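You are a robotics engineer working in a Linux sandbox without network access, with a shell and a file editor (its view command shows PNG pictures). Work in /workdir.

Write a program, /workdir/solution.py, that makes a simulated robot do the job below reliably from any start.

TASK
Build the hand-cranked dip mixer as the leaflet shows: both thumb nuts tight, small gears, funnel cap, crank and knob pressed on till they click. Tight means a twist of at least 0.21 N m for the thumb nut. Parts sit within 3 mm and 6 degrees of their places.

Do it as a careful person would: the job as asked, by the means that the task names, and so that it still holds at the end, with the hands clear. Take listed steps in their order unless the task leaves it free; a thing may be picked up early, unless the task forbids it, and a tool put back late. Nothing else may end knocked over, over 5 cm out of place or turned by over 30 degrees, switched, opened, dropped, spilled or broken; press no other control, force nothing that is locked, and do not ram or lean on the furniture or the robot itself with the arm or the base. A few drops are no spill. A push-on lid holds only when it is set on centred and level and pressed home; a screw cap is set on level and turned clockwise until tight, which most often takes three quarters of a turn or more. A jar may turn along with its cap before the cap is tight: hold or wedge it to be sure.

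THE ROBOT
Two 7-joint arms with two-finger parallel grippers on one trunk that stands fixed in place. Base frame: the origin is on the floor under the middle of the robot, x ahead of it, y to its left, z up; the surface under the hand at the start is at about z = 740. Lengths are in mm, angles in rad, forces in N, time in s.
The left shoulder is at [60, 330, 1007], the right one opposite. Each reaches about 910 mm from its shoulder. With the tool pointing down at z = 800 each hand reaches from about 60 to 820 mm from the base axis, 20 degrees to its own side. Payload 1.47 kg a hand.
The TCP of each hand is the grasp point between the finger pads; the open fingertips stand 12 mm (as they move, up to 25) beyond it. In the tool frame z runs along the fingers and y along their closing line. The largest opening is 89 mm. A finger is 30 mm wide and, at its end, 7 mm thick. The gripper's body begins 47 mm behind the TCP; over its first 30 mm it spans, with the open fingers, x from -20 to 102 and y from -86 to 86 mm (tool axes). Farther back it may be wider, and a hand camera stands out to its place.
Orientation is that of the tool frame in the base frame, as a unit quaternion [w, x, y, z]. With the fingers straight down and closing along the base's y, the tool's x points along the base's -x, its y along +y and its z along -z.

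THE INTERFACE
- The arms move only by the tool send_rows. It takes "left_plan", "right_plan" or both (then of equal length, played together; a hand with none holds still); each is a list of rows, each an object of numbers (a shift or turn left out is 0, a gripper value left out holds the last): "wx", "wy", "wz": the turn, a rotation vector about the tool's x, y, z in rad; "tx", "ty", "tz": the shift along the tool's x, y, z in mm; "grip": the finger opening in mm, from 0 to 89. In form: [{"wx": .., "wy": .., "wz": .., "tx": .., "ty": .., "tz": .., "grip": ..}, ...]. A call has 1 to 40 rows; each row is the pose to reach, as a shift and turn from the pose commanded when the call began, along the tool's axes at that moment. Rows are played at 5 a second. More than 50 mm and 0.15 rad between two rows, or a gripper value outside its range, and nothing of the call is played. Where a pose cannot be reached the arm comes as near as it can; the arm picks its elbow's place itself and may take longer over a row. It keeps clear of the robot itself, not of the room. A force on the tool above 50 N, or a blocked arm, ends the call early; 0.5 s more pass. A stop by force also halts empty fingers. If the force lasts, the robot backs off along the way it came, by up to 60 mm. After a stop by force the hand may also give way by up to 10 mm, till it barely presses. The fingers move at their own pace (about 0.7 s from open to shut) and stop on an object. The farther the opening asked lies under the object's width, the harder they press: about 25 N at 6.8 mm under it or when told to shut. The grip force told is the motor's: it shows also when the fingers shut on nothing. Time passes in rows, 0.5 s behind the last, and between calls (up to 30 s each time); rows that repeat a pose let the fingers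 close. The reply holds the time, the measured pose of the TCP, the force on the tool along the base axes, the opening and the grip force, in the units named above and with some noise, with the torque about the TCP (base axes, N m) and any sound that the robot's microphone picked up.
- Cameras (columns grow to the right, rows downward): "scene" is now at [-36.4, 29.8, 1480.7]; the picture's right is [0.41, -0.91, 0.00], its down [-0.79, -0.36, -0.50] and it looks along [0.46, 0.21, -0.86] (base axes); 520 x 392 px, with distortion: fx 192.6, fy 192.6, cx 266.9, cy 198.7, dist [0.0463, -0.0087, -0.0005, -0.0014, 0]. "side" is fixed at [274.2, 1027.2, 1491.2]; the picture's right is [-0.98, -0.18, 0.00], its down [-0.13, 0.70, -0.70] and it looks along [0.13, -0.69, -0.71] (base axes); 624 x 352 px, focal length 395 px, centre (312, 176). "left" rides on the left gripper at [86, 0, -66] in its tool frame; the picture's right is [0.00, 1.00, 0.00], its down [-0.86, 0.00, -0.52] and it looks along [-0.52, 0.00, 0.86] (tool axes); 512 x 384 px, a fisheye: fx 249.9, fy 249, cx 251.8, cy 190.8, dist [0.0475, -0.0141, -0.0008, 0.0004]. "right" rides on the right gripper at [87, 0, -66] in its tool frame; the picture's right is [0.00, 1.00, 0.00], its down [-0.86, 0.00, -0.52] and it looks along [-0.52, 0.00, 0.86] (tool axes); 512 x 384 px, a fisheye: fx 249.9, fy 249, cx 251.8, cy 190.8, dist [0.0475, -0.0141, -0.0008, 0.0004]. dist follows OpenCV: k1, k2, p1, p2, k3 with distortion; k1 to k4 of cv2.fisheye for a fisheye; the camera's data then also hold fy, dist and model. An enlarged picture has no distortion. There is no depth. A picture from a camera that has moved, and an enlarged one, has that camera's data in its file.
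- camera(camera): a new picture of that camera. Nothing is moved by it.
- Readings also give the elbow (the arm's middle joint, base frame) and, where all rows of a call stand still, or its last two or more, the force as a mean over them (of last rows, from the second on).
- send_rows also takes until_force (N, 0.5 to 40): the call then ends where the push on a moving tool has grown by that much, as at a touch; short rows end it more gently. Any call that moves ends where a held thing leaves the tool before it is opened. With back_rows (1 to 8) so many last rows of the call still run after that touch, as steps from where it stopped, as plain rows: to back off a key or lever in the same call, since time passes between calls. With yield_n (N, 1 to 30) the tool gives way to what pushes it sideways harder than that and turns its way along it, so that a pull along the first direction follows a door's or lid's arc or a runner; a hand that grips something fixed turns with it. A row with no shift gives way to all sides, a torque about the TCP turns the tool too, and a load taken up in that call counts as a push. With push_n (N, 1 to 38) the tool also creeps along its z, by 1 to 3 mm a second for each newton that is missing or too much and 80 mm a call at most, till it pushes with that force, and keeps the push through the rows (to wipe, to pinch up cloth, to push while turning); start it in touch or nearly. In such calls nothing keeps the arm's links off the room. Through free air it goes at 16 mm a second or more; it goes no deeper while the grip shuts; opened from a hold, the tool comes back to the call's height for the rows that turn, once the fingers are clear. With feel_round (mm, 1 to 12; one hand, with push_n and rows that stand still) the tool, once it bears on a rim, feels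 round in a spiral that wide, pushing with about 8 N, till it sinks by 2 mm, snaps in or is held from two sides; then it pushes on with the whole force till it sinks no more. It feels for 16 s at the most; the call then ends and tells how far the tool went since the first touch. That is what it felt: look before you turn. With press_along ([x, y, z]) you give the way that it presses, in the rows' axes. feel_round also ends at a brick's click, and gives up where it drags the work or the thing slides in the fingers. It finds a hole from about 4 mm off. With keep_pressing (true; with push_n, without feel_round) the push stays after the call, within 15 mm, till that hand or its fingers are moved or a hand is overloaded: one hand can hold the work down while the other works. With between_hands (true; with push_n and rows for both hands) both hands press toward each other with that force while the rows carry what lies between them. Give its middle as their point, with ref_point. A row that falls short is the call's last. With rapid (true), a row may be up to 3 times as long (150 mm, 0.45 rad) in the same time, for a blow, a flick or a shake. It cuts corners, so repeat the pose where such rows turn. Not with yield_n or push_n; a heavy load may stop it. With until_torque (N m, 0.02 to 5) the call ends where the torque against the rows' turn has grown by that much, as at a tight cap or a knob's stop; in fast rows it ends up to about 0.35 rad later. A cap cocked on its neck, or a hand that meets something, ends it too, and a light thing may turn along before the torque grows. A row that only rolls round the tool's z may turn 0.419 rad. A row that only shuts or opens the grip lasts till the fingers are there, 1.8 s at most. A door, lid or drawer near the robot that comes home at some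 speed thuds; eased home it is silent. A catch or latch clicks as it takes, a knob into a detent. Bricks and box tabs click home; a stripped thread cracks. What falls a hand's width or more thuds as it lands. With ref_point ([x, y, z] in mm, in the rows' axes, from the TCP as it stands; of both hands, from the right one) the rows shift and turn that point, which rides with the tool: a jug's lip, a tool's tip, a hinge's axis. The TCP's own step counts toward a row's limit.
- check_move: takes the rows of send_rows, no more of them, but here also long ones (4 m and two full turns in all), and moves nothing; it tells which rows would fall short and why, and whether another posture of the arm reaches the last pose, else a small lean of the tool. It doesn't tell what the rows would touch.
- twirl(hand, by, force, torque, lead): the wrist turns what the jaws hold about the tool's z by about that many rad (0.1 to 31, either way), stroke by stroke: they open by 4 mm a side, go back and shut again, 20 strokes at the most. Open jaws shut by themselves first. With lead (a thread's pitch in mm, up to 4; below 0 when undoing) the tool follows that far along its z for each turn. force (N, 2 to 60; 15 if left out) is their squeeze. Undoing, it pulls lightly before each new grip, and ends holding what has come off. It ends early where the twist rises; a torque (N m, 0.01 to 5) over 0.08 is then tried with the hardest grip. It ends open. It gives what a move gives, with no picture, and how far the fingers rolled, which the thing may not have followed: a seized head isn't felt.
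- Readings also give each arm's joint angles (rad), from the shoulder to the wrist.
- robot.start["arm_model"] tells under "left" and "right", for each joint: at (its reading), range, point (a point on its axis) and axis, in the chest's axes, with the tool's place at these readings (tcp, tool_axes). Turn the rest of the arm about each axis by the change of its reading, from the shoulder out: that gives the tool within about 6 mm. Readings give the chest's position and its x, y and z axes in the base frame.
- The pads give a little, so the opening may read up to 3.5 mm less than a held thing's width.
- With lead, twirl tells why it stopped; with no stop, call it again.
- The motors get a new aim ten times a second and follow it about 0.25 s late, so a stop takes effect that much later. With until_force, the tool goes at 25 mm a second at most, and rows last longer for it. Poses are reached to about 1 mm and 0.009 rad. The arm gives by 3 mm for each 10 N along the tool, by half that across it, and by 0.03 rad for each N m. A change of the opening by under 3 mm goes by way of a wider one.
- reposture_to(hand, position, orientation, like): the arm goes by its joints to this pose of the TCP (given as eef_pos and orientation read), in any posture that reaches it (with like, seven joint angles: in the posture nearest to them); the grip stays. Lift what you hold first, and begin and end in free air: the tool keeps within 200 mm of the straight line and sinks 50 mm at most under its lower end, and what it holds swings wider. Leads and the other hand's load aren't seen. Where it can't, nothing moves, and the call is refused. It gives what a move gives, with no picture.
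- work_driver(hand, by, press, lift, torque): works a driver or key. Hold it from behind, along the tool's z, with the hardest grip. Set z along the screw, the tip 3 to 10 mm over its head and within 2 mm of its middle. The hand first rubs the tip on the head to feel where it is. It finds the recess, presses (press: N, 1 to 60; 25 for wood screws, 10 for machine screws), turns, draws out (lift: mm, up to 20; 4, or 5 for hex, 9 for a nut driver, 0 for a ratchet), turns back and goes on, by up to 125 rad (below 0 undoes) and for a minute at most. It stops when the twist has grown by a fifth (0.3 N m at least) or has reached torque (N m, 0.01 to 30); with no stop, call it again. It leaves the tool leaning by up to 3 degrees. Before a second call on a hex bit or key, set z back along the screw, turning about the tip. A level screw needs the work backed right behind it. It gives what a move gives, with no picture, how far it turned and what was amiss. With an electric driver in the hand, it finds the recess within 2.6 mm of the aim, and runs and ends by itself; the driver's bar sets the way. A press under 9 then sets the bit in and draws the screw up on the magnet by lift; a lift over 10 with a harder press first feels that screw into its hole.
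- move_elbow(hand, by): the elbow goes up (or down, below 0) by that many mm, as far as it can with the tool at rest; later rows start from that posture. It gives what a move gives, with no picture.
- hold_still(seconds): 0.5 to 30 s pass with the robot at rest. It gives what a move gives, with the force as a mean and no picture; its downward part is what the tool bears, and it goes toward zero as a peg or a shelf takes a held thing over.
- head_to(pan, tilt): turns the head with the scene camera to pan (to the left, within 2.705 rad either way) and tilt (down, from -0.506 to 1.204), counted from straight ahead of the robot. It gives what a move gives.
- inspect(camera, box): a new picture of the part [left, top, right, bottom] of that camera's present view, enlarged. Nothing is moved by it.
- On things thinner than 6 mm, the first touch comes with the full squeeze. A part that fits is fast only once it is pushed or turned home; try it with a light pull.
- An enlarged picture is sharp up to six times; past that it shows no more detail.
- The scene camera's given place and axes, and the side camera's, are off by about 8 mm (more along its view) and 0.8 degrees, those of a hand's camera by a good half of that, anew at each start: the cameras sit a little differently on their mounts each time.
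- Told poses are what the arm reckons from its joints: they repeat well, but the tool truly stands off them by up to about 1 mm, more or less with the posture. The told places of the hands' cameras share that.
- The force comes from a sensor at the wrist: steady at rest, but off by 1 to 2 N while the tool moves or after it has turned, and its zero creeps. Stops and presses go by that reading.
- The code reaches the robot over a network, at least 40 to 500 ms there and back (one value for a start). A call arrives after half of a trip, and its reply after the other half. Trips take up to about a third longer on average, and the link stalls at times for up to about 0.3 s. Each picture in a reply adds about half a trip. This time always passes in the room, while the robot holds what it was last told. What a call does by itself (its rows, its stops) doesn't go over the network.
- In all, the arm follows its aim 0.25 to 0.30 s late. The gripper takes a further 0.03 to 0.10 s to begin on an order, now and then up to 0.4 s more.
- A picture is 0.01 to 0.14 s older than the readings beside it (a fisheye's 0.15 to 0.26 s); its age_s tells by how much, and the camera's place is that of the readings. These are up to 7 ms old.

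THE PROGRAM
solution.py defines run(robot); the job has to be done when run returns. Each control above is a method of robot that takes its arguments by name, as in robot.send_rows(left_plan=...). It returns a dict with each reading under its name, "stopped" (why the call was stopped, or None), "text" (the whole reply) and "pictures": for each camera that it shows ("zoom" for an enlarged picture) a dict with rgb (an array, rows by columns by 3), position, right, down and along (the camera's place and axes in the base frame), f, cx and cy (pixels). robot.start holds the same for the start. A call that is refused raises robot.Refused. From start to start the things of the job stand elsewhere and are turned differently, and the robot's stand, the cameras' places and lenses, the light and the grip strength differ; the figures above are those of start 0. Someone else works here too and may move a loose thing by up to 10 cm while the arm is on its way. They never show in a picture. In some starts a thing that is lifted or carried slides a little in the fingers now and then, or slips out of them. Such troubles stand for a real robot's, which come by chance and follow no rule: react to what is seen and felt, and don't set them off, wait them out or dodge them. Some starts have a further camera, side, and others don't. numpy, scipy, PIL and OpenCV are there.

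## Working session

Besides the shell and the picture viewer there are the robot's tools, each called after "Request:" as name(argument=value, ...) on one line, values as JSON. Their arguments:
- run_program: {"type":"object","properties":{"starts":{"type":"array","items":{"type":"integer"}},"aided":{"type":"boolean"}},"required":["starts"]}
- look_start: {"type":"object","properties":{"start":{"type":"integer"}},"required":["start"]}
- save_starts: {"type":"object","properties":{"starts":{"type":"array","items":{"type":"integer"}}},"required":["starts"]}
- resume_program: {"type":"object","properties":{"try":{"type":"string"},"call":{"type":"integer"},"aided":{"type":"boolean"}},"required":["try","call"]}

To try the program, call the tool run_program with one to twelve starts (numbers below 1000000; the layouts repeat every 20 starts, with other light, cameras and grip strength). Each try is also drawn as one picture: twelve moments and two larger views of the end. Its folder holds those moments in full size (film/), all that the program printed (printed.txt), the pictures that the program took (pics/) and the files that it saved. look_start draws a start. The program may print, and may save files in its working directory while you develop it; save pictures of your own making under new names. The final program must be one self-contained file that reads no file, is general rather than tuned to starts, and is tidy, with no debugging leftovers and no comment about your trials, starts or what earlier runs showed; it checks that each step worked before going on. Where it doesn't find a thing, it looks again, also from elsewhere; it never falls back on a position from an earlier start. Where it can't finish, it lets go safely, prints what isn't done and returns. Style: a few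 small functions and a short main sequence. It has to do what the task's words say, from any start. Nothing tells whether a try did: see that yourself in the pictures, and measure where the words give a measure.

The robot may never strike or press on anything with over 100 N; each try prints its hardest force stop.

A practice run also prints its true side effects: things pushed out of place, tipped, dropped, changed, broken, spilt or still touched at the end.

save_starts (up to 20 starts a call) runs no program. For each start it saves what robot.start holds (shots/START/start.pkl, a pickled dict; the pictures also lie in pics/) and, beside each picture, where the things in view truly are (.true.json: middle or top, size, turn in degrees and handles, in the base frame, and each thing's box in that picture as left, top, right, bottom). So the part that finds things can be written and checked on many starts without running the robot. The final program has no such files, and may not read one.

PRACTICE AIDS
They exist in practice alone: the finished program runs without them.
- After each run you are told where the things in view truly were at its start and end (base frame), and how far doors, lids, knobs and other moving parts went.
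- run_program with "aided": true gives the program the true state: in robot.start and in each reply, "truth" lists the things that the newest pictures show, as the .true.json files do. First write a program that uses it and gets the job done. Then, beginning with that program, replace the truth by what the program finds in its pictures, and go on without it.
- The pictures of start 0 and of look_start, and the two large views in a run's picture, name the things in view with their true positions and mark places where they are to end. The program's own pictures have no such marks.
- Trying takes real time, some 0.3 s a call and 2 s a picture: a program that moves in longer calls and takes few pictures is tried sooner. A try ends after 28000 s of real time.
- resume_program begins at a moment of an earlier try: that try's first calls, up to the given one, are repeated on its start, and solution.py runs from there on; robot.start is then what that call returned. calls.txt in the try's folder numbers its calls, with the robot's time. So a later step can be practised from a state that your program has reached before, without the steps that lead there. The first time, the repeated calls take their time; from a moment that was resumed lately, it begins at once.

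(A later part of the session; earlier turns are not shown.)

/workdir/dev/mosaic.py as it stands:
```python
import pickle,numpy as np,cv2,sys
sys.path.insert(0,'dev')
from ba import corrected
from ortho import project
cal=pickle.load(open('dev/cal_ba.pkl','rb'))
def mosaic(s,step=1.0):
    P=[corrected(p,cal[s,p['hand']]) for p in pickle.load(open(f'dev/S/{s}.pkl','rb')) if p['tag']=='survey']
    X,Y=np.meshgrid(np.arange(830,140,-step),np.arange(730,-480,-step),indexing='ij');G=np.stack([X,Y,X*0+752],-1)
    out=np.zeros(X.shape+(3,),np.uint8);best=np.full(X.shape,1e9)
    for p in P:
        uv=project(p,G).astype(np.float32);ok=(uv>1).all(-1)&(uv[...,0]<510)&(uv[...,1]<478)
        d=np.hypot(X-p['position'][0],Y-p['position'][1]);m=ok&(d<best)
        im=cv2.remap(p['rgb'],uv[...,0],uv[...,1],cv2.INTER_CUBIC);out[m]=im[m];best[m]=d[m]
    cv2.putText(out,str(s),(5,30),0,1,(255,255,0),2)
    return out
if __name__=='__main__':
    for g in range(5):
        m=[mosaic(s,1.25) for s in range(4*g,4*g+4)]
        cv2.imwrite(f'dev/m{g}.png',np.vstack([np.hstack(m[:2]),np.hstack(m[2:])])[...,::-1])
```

View /workdir/dev/m0.png

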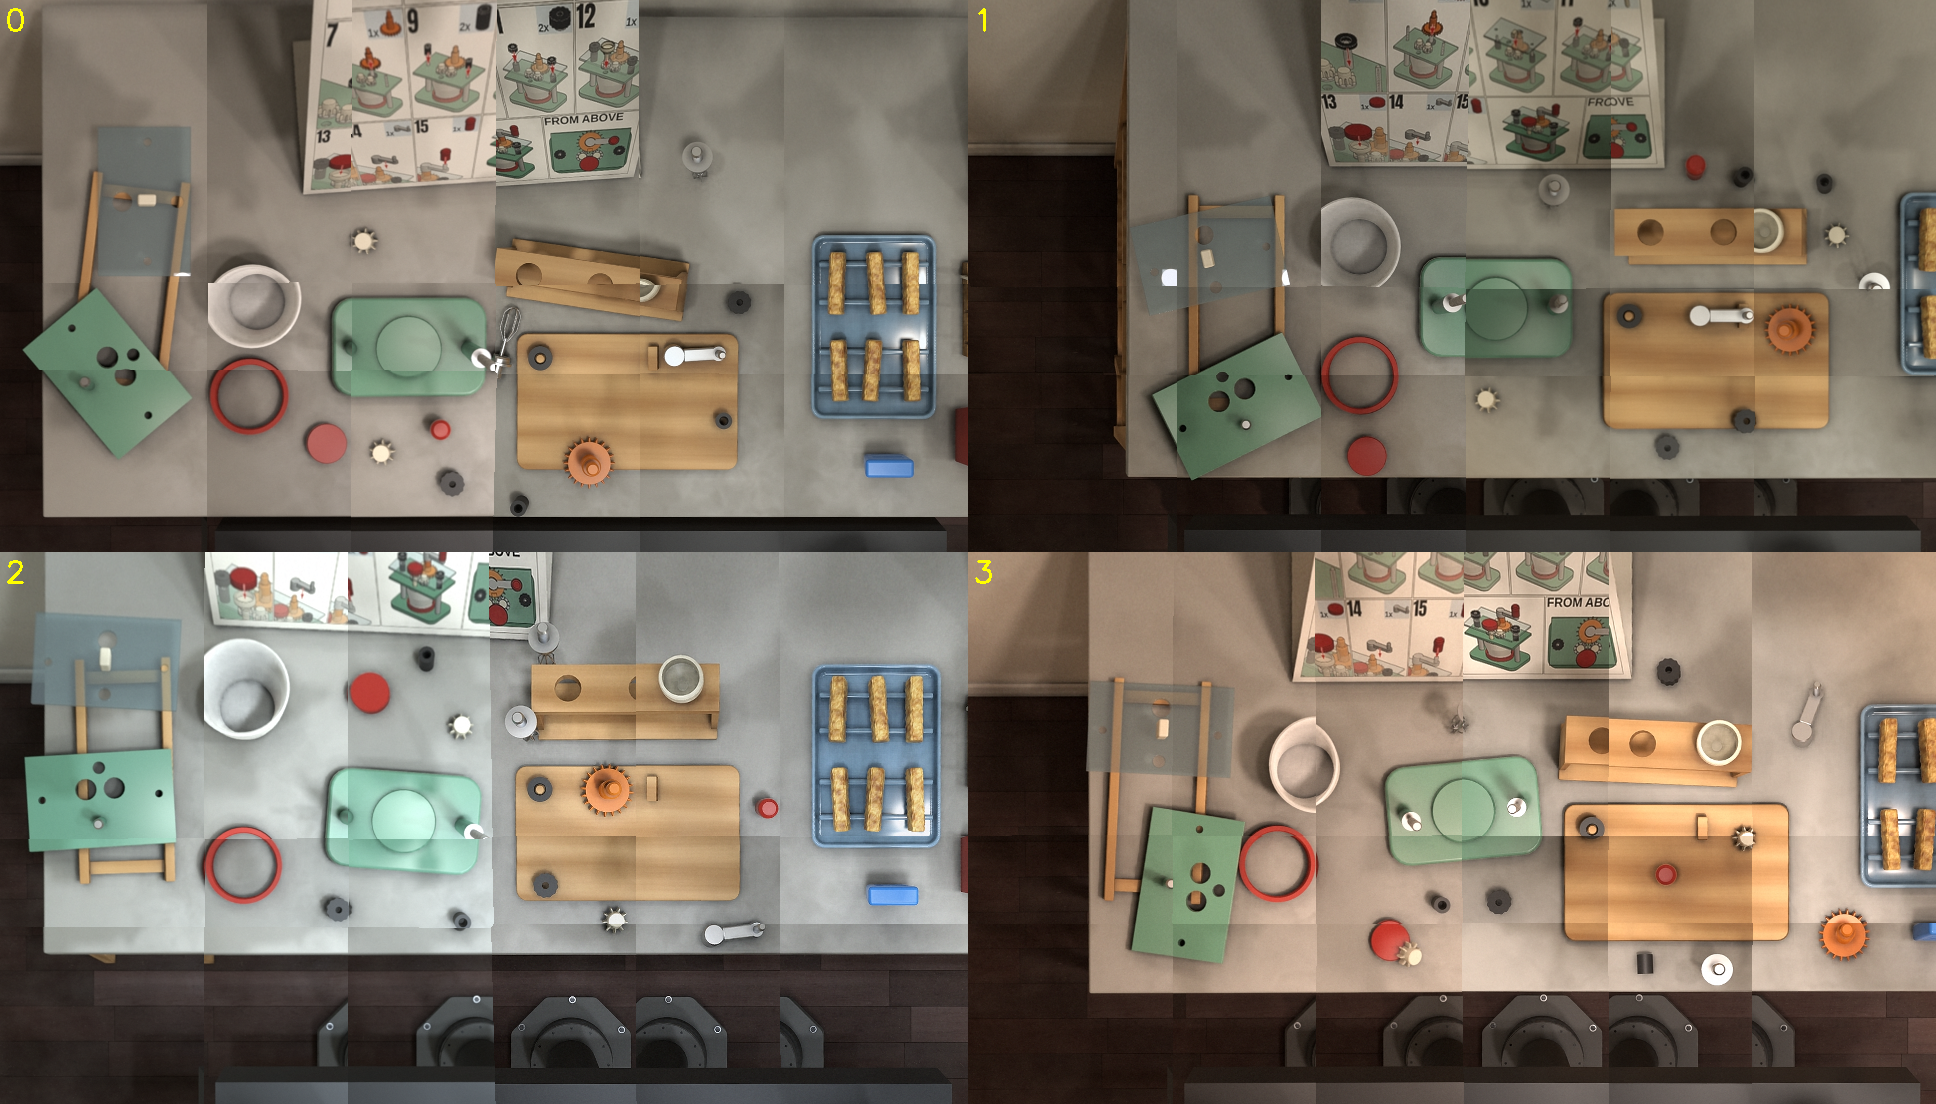

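View /workdir/dev/m1.png

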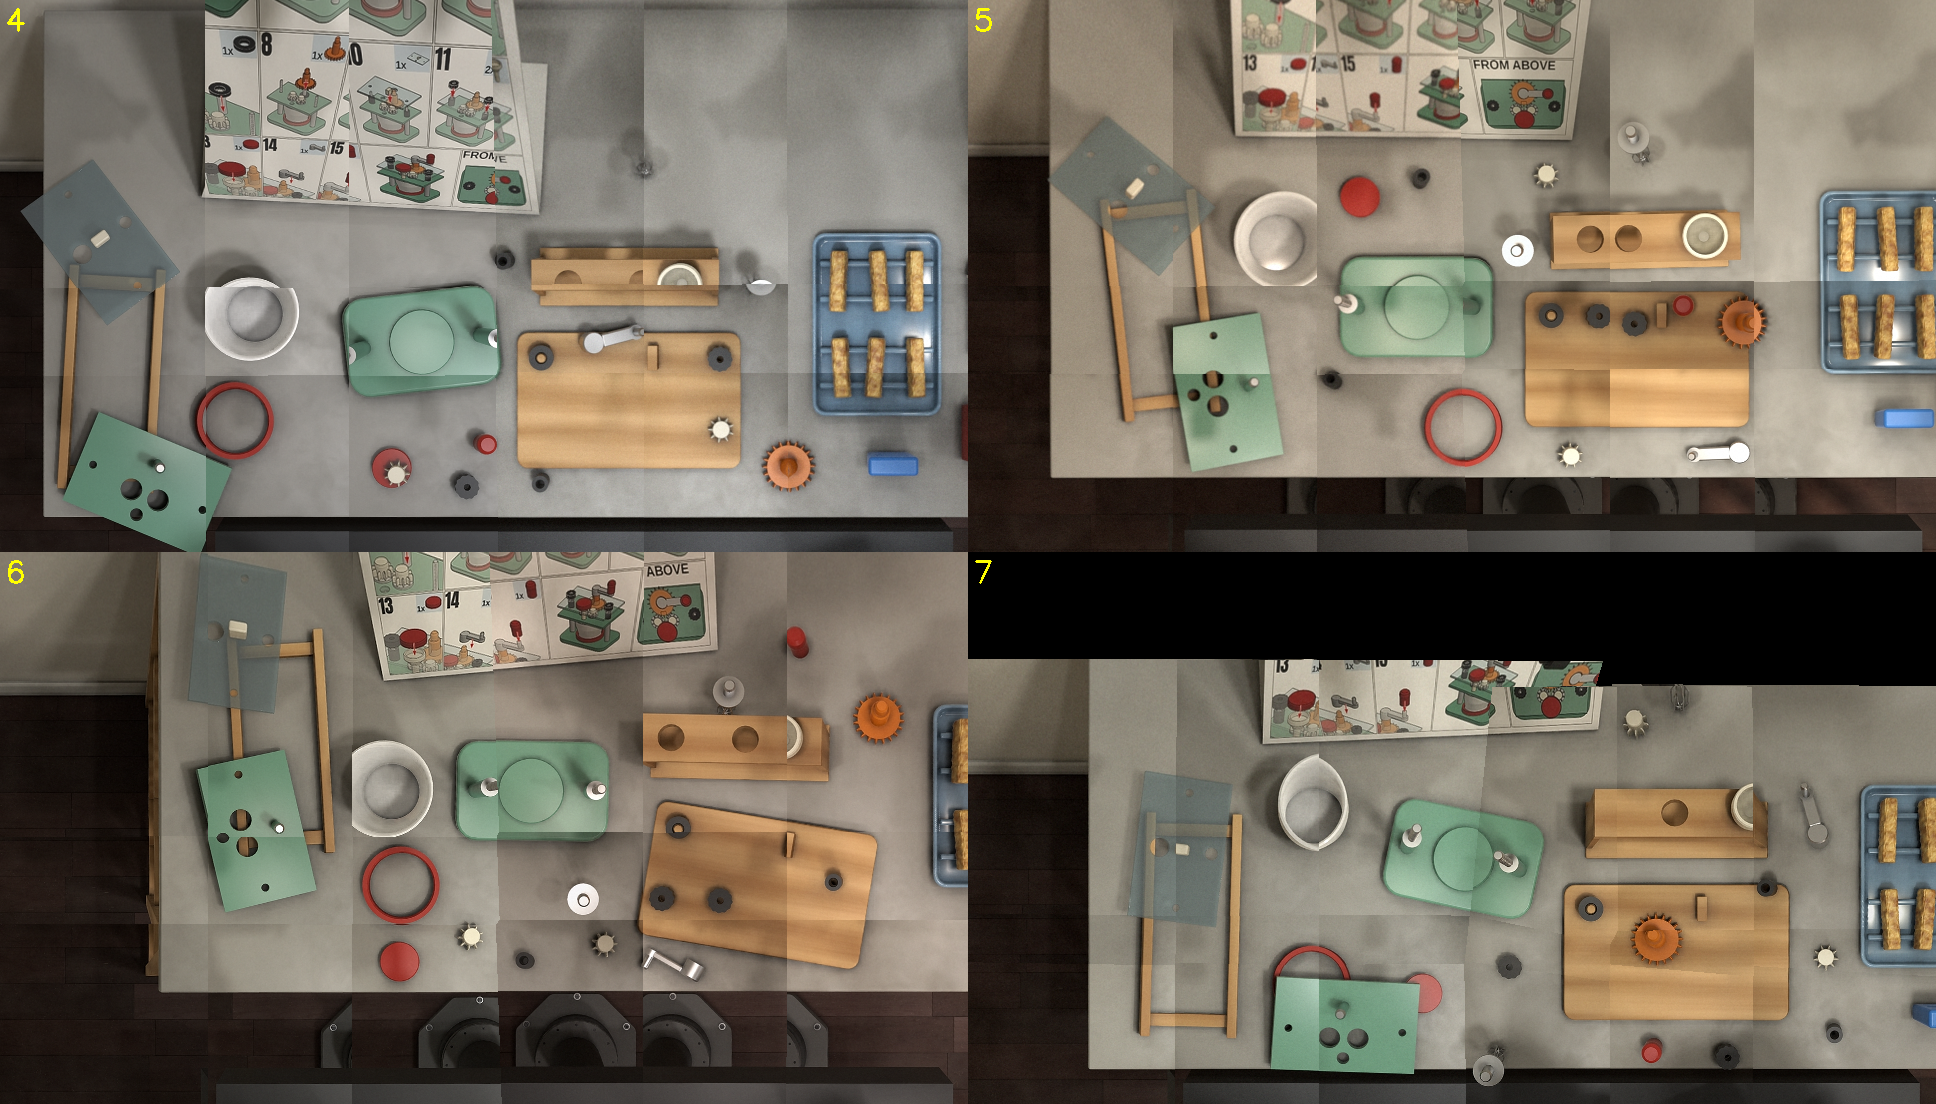

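View /workdir/dev/m2.png

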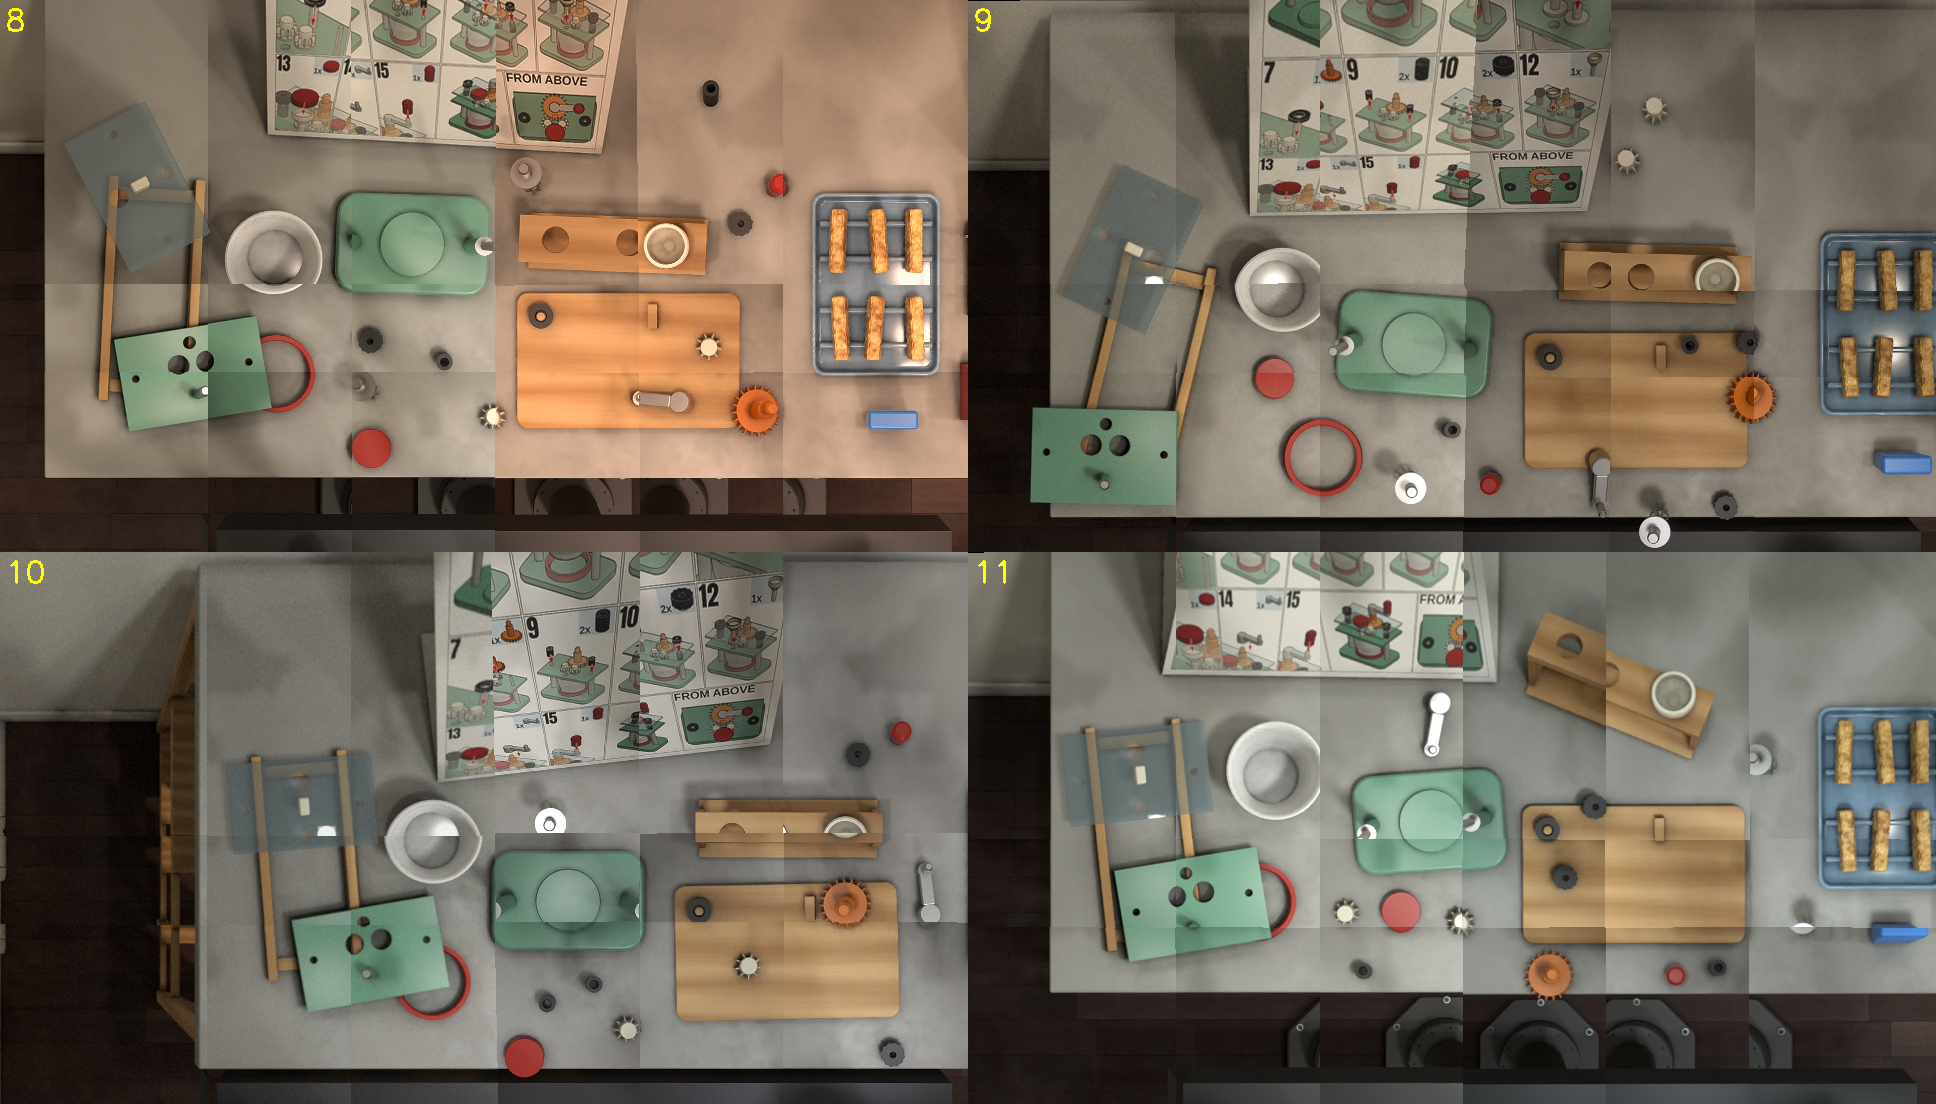

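View /workdir/dev/m3.png

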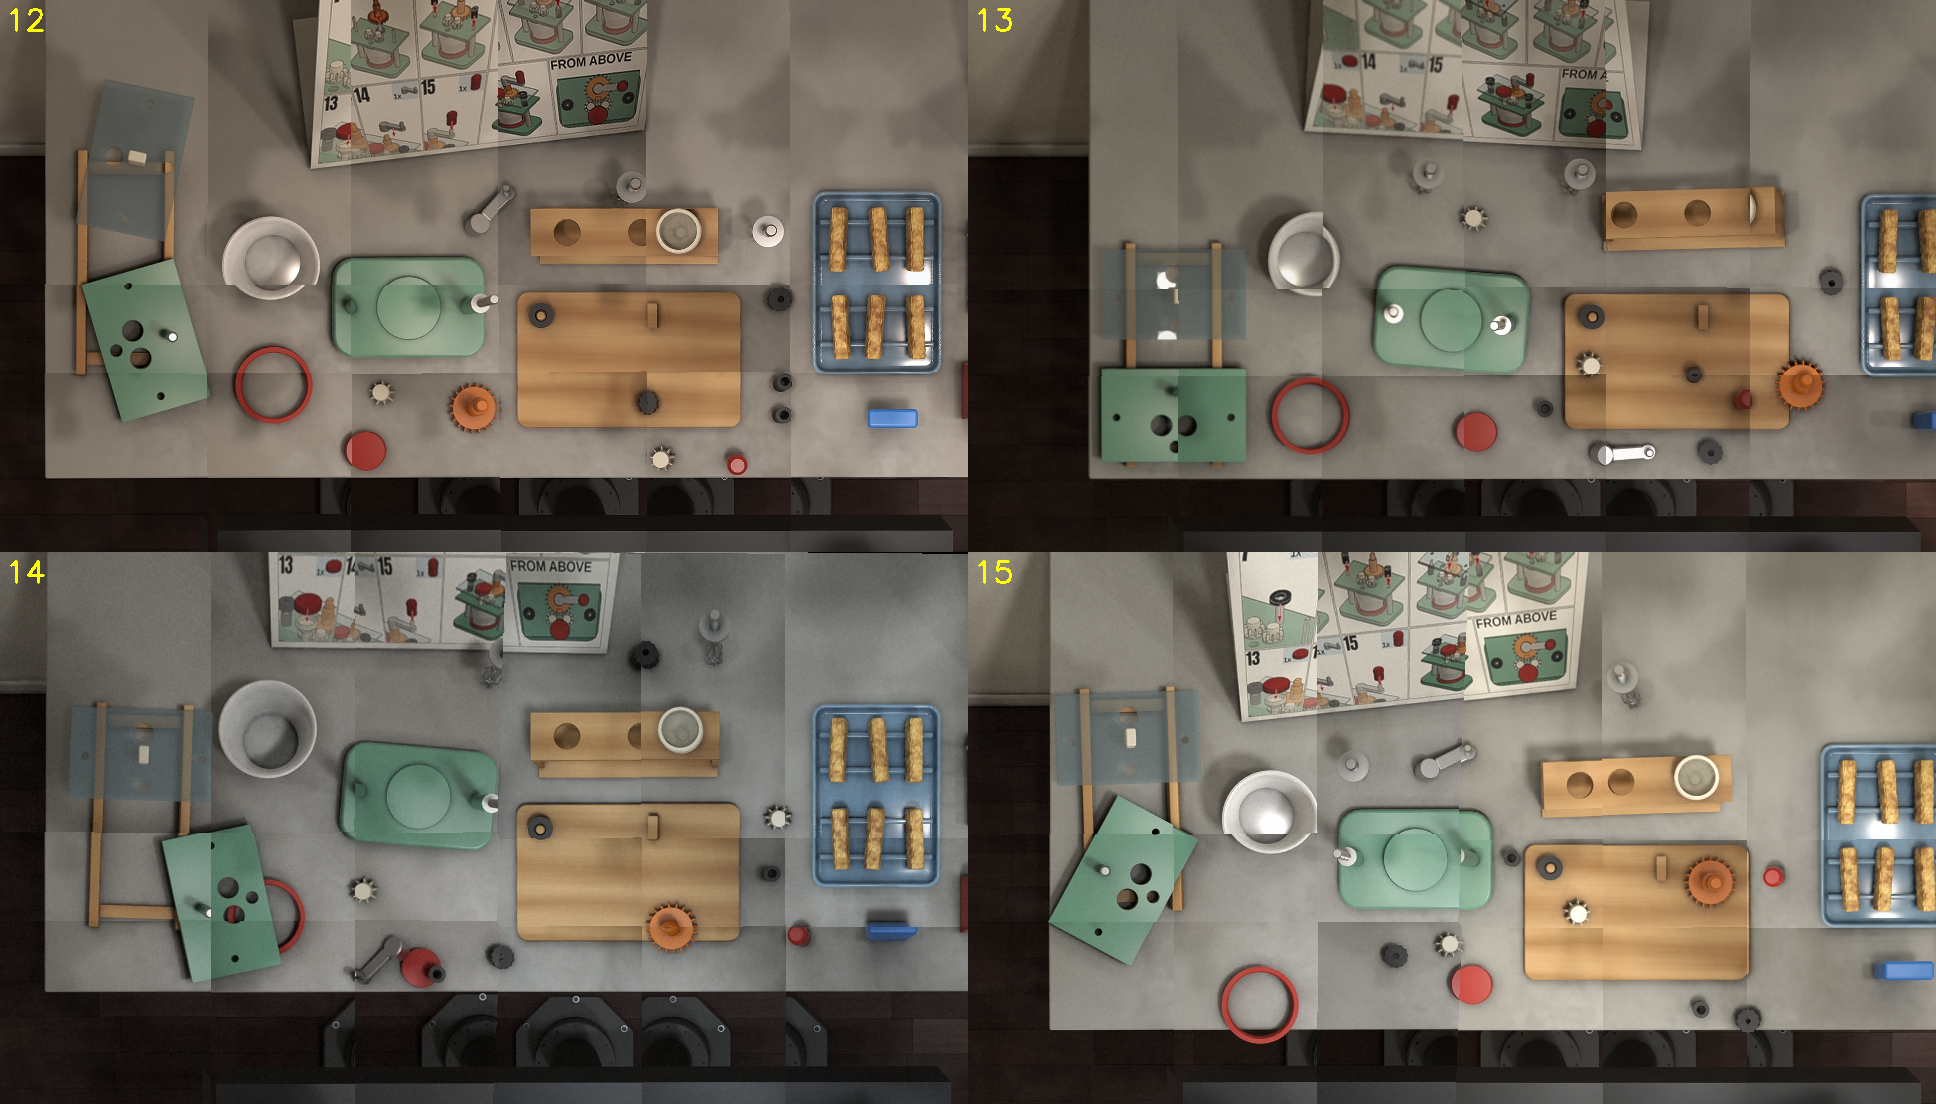

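View /workdir/dev/m4.png

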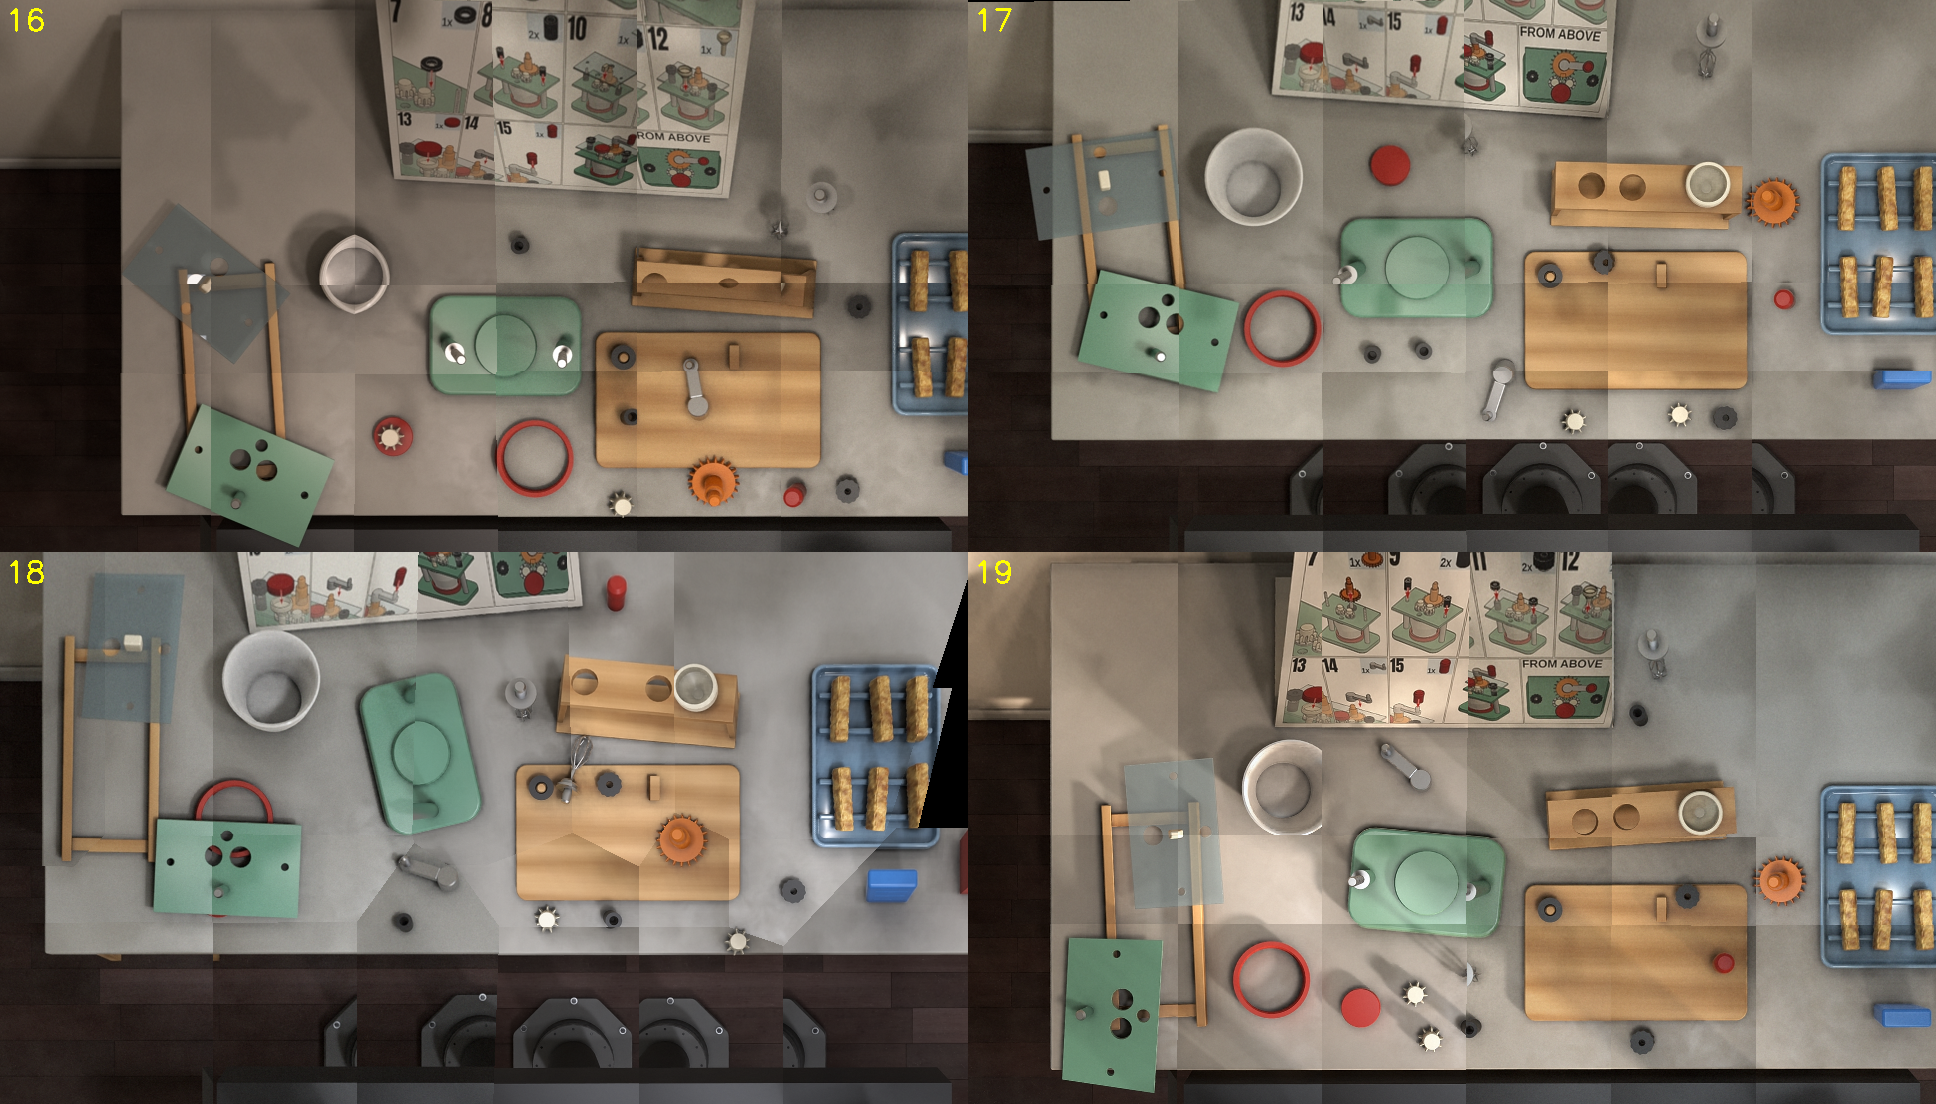

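```bash
cd /workdir
python3 -c "
import pickle,numpy as np
np.set_printoptions(precision=2,suppress=True,linewidth=200)
for s in (7,18,13):
  for h in('left','right'):
    print(s,h,pickle.load(open(f'shots/{s}/start.pkl','rb'))[h+'_joint angles'])
    for p in [p for p in pickle.load(open(f'dev/S/{s}.pkl','rb')) if p['hand']==h and p['tag'] in('survey','roll')][:(13 if s==13 else 5)]: print('  ',p['position'].round(),np.array(p['j']))
"; head -30 runs/006_start7/calls.txt | grep send
```

```text
7 left [0.428, 0.08, 0.213, 1.874, -0.017, 1.189, -2.494]
   [ 298.  200. 1101.] [ 0.29 -0.29  0.04  2.17  0.09  1.5  -2.83]
   [ 299.  381. 1101.] [ 0.55 -0.43 -0.57  2.22 -0.22  1.55 -3.06]
   [ 298.  561. 1101.] [ 1.1  -0.86 -1.18  1.97 -0.76  1.83 -3.06]
   [ 331.  560. 1101.] [ 1.27 -0.92 -1.23  1.87 -0.82  1.87 -3.  ]
   [ 331.  380. 1101.] [ 1.37 -0.83 -1.08  2.09 -0.6   1.74 -2.64]
7 right [-1.073, -0.44, 0.696, 2.042, 0.279, 1.45, 2.681]
   [ 300. -340. 1102.] [-0.99 -0.55  0.77  2.22  0.29  1.58  2.77]
   [ 300. -160. 1101.] [-1.11 -0.86  1.1   2.06  0.69  1.82  2.92]
   [ 299.   20. 1101.] [-1.6  -1.61  0.79  1.62  1.55  2.6   3.06]
   [ 309.   18. 1101.] [-1.66 -1.64  0.75  1.59  1.61  2.63  3.06]
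   [ 310. -161. 1101.] [-1.8  -1.71  0.73  1.92  1.14  2.6   2.35]
18 left [-1.025, -0.41, 0.803, 2.084, 0.298, 1.36, 2.813]
   [ 300.  199. 1101.] [-1.06 -0.77  1.04  2.12  0.59  1.74  2.9 ]
   [ 300.  378. 1101.] [-1.24 -0.62  0.87  2.21  0.34  1.6   2.59]
   [ 300.  558. 1101.] [-1.48 -0.22  0.84  2.04  0.01  1.46  2.47]
   [ 430.  559. 1101.] [-1.3   0.33  1.01  1.61 -0.32  1.51  2.9 ]
   [ 430.  379. 1101.] [-1.18  0.05  1.09  1.83 -0.05  1.44  3.07]
18 right [0.641, -0.141, 0.072, 1.892, 0.01, 1.391, -2.431]
   [ 299. -340. 1101.] [ 0.39 -0.4  -0.35  2.23 -0.11  1.53 -3.05]
   [ 300. -160. 1101.] [ 0.56 -0.24 -0.12  2.13  0.08  1.48 -2.71]
   [ 300.   20. 1101.] [ 0.7   0.1   0.07  1.76  0.16  1.46 -2.41]
   [ 430.   20. 1102.] [ 0.61  0.43  0.02  1.29  0.08  1.54 -2.52]
   [ 430. -160. 1102.] [ 0.4   0.11 -0.07  1.73  0.06  1.45 -2.82]
13 left [0.942, -0.702, -0.522, 2.18, -0.328, 1.595, -2.623]
   [ 300.  201. 1100.] [ 1.07 -0.37 -0.63  2.17 -0.09  1.5  -2.63]
   [ 300.  381. 1101.] [ 0.89 -0.56 -0.82  2.21 -0.35  1.61 -2.9 ]
   [ 300.  561. 1101.] [ 1.19 -1.02 -1.15  1.95 -0.85  1.95 -2.96]
   [ 430.  560. 1101.] [ 1.64 -0.94 -1.42  1.55 -0.91  1.85 -2.99]
   [ 430.  380. 1100.] [ 1.77 -0.87 -1.33  1.77 -0.76  1.75 -2.62]
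   [ 430.  201. 1100.] [ 2.16 -0.77 -1.43  1.73 -0.65  1.66 -2.33]
   [ 520.  200. 1100.] [ 2.44 -0.8  -1.64  1.43 -0.8   1.63 -2.43]
   [ 520.  380. 1101.] [ 2.04 -0.84 -1.55  1.49 -0.84  1.64 -2.71]
   [ 520.  561. 1100.] [ 1.95 -0.92 -1.62  1.24 -0.94  1.73 -3.06]
   [ 334.  331. 1087.] [ 1.37 -0.92 -0.95  2.23 -0.7   1.57 -2.48]
   [ 414.  244. 1086.] [ 1.04 -0.64 -0.81  2.25 -0.46  1.38 -1.21]
   [ 426.  244. 1086.] [ 1.   -0.61 -0.79  2.26 -0.43  1.37 -1.1 ]
   [ 438.  246. 1086.] [ 0.99 -0.61 -0.78  2.26 -0.42  1.36 -0.97]
13 right [0.972, -0.188, -0.454, 1.981, -0.084, 1.332, -2.597]
   [ 299. -340. 1101.] [ 0.76 -0.48 -0.65  2.23 -0.23  1.56 -2.91]
   [ 300. -160. 1101.] [ 0.93 -0.27 -0.44  2.13  0.01  1.48 -2.63]
   [ 299.   19. 1100.] [ 1.06  0.11 -0.32  1.76  0.2   1.46 -2.44]
   [ 430.   20. 1100.] [ 0.92  0.46 -0.41  1.29  0.25  1.56 -2.62]
   [ 429. -160. 1101.] [ 0.8   0.13 -0.49  1.72  0.1   1.45 -2.85]
   [ 429. -340. 1102.] [-1.37  0.68  1.75  1.8  -0.6   1.63 -2.66]
   [ 519. -340. 1101.] [-1.03  0.71  1.49  1.51 -0.71  1.57 -2.7 ]
   [ 519. -160. 1101.] [-0.57  0.73  1.36  1.38 -0.71  1.59 -2.42]
   [ 519.   20. 1101.] [ 0.15  0.92  1.1   0.78 -0.8   1.75 -2.29]
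   [ 353. -150. 1087.] [-1.22  0.7   2.    2.06 -0.63  1.45 -2.17]
   [ 428. -236. 1087.] [-0.23  1.9   2.66  1.93 -1.56  2.68 -3.06]
   [ 428. -236. 1087.] [-0.23  1.89  2.66  1.93 -1.56  2.68 -3.06]
   [ 428. -236. 1087.] [-0.23  1.89  2.66  1.93 -1.56  2.68 -3.06]
1 1.9 s send_rows
4 4.5 s send_rows
7 7.2 s send_rows
10 8.8 s send_rows
13 11.4 s send_rows
16 13.9 s send_rows
19 16.2 s send_rows
22 18.8 s send_rows
25 21.8 s send_rows
28 25.6 s send_rows
```

```bash
cd /workdir; mkdir -p src; cat > src/a_geom.py <<'E'
import numpy as np
import cv2
from scipy import ndimage
from scipy.spatial import cKDTree
from scipy.spatial.transform import Rotation

# ---------------------------------------------------------------- poses (4 x 4, mm and rad)

X, Y, Z = np.eye(3)
TABLE = 740.0


def pose(shift=(0, 0, 0), turn=(0, 0, 0)):
    T = np.eye(4)
    T[:3, :3] = cv2.Rodrigues(np.array(turn, float))[0]
    T[:3, 3] = shift
    return T


DOWN = pose(turn=np.pi * Y)
inv = np.linalg.inv


def unit(v):
    return v / (np.linalg.norm(v, axis=-1, keepdims=True) + 1e-12)


def apply(T, points):
    return points @ T[:3, :3].T + T[:3, 3]


def turn_of(T):
    return Rotation.from_matrix(T[:3, :3]).as_rotvec()


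def yaw_of(T):
    return np.arctan2(T[1, 0], T[0, 0])


def angle(a, b):
    return np.arccos(np.clip(unit(a) @ unit(b), -1, 1))


def raised(T, dz):
    return pose(dz * Z) @ T


def turned(T, turn, point):
    """T turned about a point, both given in the base frame."""
    return pose(point, turn) @ pose(-np.asarray(point)) @ T


def gap(A, B):
    """Distance and angle between two poses."""
    return np.linalg.norm(A[:3, 3] - B[:3, 3]), np.linalg.norm(turn_of(inv(A) @ B))
E
cat > dev/kin.py <<'E'
class Arm:
    def __init__(self, robot, side):
        self.robot, self.side = robot, side
        model = robot.start['arm_model'][side]
        chest = np.eye(4)
        chest[:3, :3], chest[:3, 3] = np.transpose(robot.start['chest axes']), robot.start['chest position']
        self.points = apply(chest, np.array(model['point']))
        self.axes = unit(np.array(model['axis']) @ chest[:3, :3].T)
        self.rest, self.limits = np.array(model['at']), np.array(model['range'])
        self.read(robot.start)
        self.rest_tool = self.aim = self.tool

    def read(self, reply):
        get = lambda name: np.array(reply[f'{self.side}_{name}'], float)
        self.tool = pose(get('eef_pos'), Rotation.from_quat(np.roll(get('orientation'), -1)).as_rotvec())
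        self.joints, self.width, self.force = get('joint angles'), float(get('width')), get('contact_force')
        self.reply = reply
        return reply

    def chain(self, q):
        T, points, axes = np.eye(4), [], []
        for p, a, by in zip(self.points, self.axes, q - self.rest):
            points.append(apply(T, p))
            axes.append(T[:3, :3] @ a)
            step = pose(turn=a * by)
            step[:3, 3] = p - step[:3, :3] @ p
            T = T @ step
        return T @ self.rest_tool, np.array(points), np.array(axes)

    def solve(self, goal, swivel=0.0):
        wrist = goal[:3, 3] - 247 * goal[:3, 2] - self.points[0]
        q = np.array([np.arctan2(wrist[1], wrist[0]) * self.axes[0][2] - swivel, 0, swivel, 1.9, 0, 1.3, 0])
        q[6] = 0
        T, _, axes = self.chain(q)
        q[6] = turn_of(goal @ inv(T)) @ axes[6]
        for _ in range(30):
            T, points, axes = self.chain(q)
            error = np.r_[(goal[:3, 3] - T[:3, 3]) / 300, turn_of(goal @ inv(T))]
            if np.abs(error).max() < 1e-3:
                q[6] = (q[6] + np.pi) % (2 * np.pi) - np.pi
                return q
            J = np.hstack([np.cross(axes, T[:3, 3] - points) / 300, axes]).T * [1, 1, 0, 1, 1, 1, 1]
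            step = J.T @ np.linalg.solve(J @ J.T + 1e-3 * np.eye(6), error)
            q += step * min(1, 0.5 / np.abs(step).max())
        return None

    def jump(self, goal, q=None):
        q = self.solve(goal) if q is None else q
        quat = np.roll(Rotation.from_matrix(goal[:3, :3]).as_quat(), 1)
        self.read(self.robot.reposture_to(hand=self.side, position=goal[:3, 3].tolist(), orientation=quat.tolist(), like=q.tolist()))
        self.aim = goal
        return self.reply

    def move(self, goal, grip=None, step=40, rest=1, **options):
        change = inv(self.aim) @ goal
        change = np.r_[turn_of(change), change[:3, 3]]
        n = int(max(1, np.linalg.norm(change[3:]) / step + 0.99, np.linalg.norm(change[:3]) / 0.14 + 0.99))
        rows = [dict(zip(('wx', 'wy', 'wz', 'tx', 'ty', 'tz'), (change * min(1, (i + 1) / n)).tolist())) for i in range(n + rest)]
        if grip is not None:
            for r in rows: r['grip'] = float(grip)
        self.read(self.robot.send_rows(**{self.side + '_plan': rows}, **options))
        self.aim = self.tool if self.reply['stopped'] else goal
        return self.reply

def project(c,P):
    d=np.asarray(P,float)-c['position']
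    x,y,z=d@c['right'],d@c['down'],d@c['along']
    r=np.hypot(x,y)+1e-9;th=np.arctan2(r,z);td=th*(1+th*th*(.0475-.0141*th*th))
    return np.stack([249.9*x/r*td+251.8,249*y/r*td+190.8],-1)
def shoot(arm,point,radius,tag=''):
    T=arm.tool;R=T[:3,:3]
    c=dict(position=apply(T,np.array([86.5,0,-66])),right=R@[0,1,0],down=R@[-.8555,0,-.5179],along=R@[-.5179,0,.8555])
    u,v=project(c,point);r=max(38,250*radius/np.linalg.norm(c['position']-point))
    p=arm.robot.inspect(camera=arm.side,box=[int(max(0,u-r)),int(max(0,v-r)),int(min(512,u+r)),int(min(384,v+r))])['pictures']['zoom']
    p.update(tag=tag,hand=arm.side,tool=T,w=arm.width,j=arm.joints)
    return p
E
cat src/a_geom.py dev/kin.py > dev/base_lib.py
cat > dev/t_ik.py <<'E'
exec(open('dev/base_lib.py').read())
import pickle,time
np.set_printoptions(precision=2,suppress=True,linewidth=200)
class R: start=pickle.load(open('shots/7/start.pkl','rb'))
for side in('left','right'):
    a=Arm(R,side);s=1 if side=='left' else -1
    for p,yaw in [((450,100,900),0),((450,100,900),1.57),((450,100,900),3.14),((204,385,765),3.14),((217,329,765),3.14),((236,258,790),3.14),((725,434,790),0.5),((744,193,840),0.5),((500,-200,760),0.5)]:
        t=time.time();q=a.solve(pose(np.array(p)*[1,s,1],yaw*Z)@DOWN);print(side,p,yaw,q,round(time.time()-t,3))
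    P=[p for p in pickle.load(open('dev/S/7.pkl','rb')) if p['hand']==side]
    print(np.array([np.linalg.norm(a.chain(np.array(p['j']))[0][:3,3]-p['tcp']) for p in P]))
E
python3 dev/t_ik.py
```

```text
left (450, 100, 900) 0 [ 0.53  0.03  0.    2.21  0.    0.9  -2.61] 0.005
left (450, 100, 900) 1.57 [ 0.53  0.03  0.    2.21  0.    0.9  -1.04] 0.004
left (450, 100, 900) 3.14 [ 0.53  0.03  0.    2.21 -0.    0.9   0.53] 0.003
left (204, 385, 765) 3.14 [-0.37 -0.89  0.    3.36  0.    0.67 -0.37] 0.005
left (217, 329, 765) 3.14 [ 0.01 -0.85  0.    3.35  0.    0.64  0.  ] 0.005
left (236, 258, 790) 3.14 [ 0.39 -0.73  0.    3.21  0.    0.66  0.39] 0.005
left (725, 434, 790) 0.5 [-0.16  0.91  0.    1.2  -0.    1.03 -2.8 ] 0.005
left (744, 193, 840) 0.5 [ 0.2   0.98  0.    0.93 -0.    1.23 -2.44] 0.005
left (500, -200, 760) 0.5 [ 0.88  1.03  0.    1.07  0.    1.04 -1.76] 0.005
[0.69 0.75 0.35 0.47 0.45 0.43 0.66 0.71 0.44 0.49 0.49 0.49 0.45 0.45 0.29 0.48 0.75]
right (450, 100, 900) 0 [ 0.53  0.03  0.    2.21  0.    0.9  -2.61] 0.003
right (450, 100, 900) 1.57 [0.53 0.03 0.   2.21 0.   0.9  2.1 ] 0.003
right (450, 100, 900) 3.14 [ 0.53  0.03  0.    2.21 -0.    0.9   0.53] 0.003
right (204, 385, 765) 3.14 [-0.36 -0.9   0.    3.36 -0.    0.67 -0.36] 0.004
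right (217, 329, 765) 3.14 [ 0.01 -0.85  0.    3.35 -0.    0.64  0.01] 0.004
right (236, 258, 790) 3.14 [ 0.39 -0.73  0.    3.21  0.    0.66  0.39] 0.004
right (725, 434, 790) 0.5 [-0.16  0.91  0.    1.2   0.    1.03  2.49] 0.005
right (744, 193, 840) 0.5 [0.2  0.98 0.   0.93 0.   1.23 2.84] 0.005
right (500, -200, 760) 0.5 [ 0.88  1.03  0.    1.07  0.    1.04 -2.76] 0.005
[0.96 0.78 0.7  0.49 0.36 0.38 0.53 0.58 0.67 0.52 0.52 0.52 0.79 0.79 0.41 0.24 1.01]
```

```bash
cd /workdir; cat dev/base_lib.py > solution.py; cat >> solution.py <<'E'
import pickle
def run(robot):
    np.set_printoptions(precision=2,suppress=True,linewidth=200)
    L,R=Arm(robot,'left'),Arm(robot,'right');P=[]
    def go(a,T):
        q=a.solve(T);t=a.reply['time_s'];q0=a.joints
        if q is None or (q<a.limits[:,0]).any() or (q>a.limits[:,1]).any(): print('no ik',T[:3,3],q);return False
        try: a.jump(T,q)
        except robot.Refused as e: print('refused',T[:3,3],e);return False
        print('%.1f s'%(a.reply['time_s']-t),'dq %.2f'%abs(q-q0).max(),'off',np.array(gap(T,a.tool)),'q err %.3f'%abs(q-a.joints).max(),a.reply['stopped'])
        return True
    go(L,pose([400,150,1000],0*Z)@DOWN);print(L.reply['text'])
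    go(R,pose([400,-150,1050],np.pi/2*Z)@pose(turn=-1.03*Y)@DOWN)
    for yaw in(0,np.pi/2):
        go(L,pose([400,120,1000],yaw*Z)@DOWN)
        for g in(89,60,30,0):
            L.move(L.aim,grip=g,rest=5);R.read(L.reply)
            P.append(shoot(R,np.array([400,120,1050]),125,'grip'));P[-1].update(other=L.tool,ow=L.width)
    L.move(L.aim,grip=89,rest=4)
    for a in(L,R):
        go(a,pose([400,330 if a is L else -200,1000],1.2*Z)@DOWN)
    things=[(L,'base',445,220,770,110,930),(L,'post',445,295,850,45,930),(L,'ring',348,389,747,52,915),(L,'bowl',502,391,775,62,915),(L,'deck',404,548,765,110,870),(L,'cover',627,564,760,110,870),
      (L,'small',338,255,749,20,915),(L,'cap',266,272,746,28,860),(L,'drive',319,139,765,40,915),(L,'crank',570,115,750,45,920),
      (R,'washer',435,53,760,22,915),(R,'whisk',536,-218,785,50,870),(R,'funnel',535,-130,815,40,880),(R,'nut',455,-243,748,20,860),(R,'sleeve',310,-246,752,20,830),(R,'knob',249,-191,755,22,830),(R,'small',256,-97,749,20,830),(R,'rack',535,-55,790,125,915)]
    for a,n,x,y,z,r,h in things:
        if n=='washer': go(L,pose([400,450,1000],1.2*Z)@DOWN)
        az=np.arctan2(y-a.points[0][1],x-60)
        for yaw,back in((1.2,0),(3.1,0),(5.1,50)):
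            if x>500 and yaw==3.1: yaw=.4
            T=pose([x,y,h],(az+yaw)*Z)@pose([-back,0,0])@DOWN
            if abs(a.tool[:2,3]-T[:2,3]).max()>80: a.move(raised(a.aim,max(0,960-a.aim[2,3])));go(a,raised(T,max(0,960-h)))
            if go(a,T): P.append(shoot(a,np.array([x,y,z]),r,n))
    pickle.dump(P,open('P.pkl','wb'))
E
```

```text
(no output)
```

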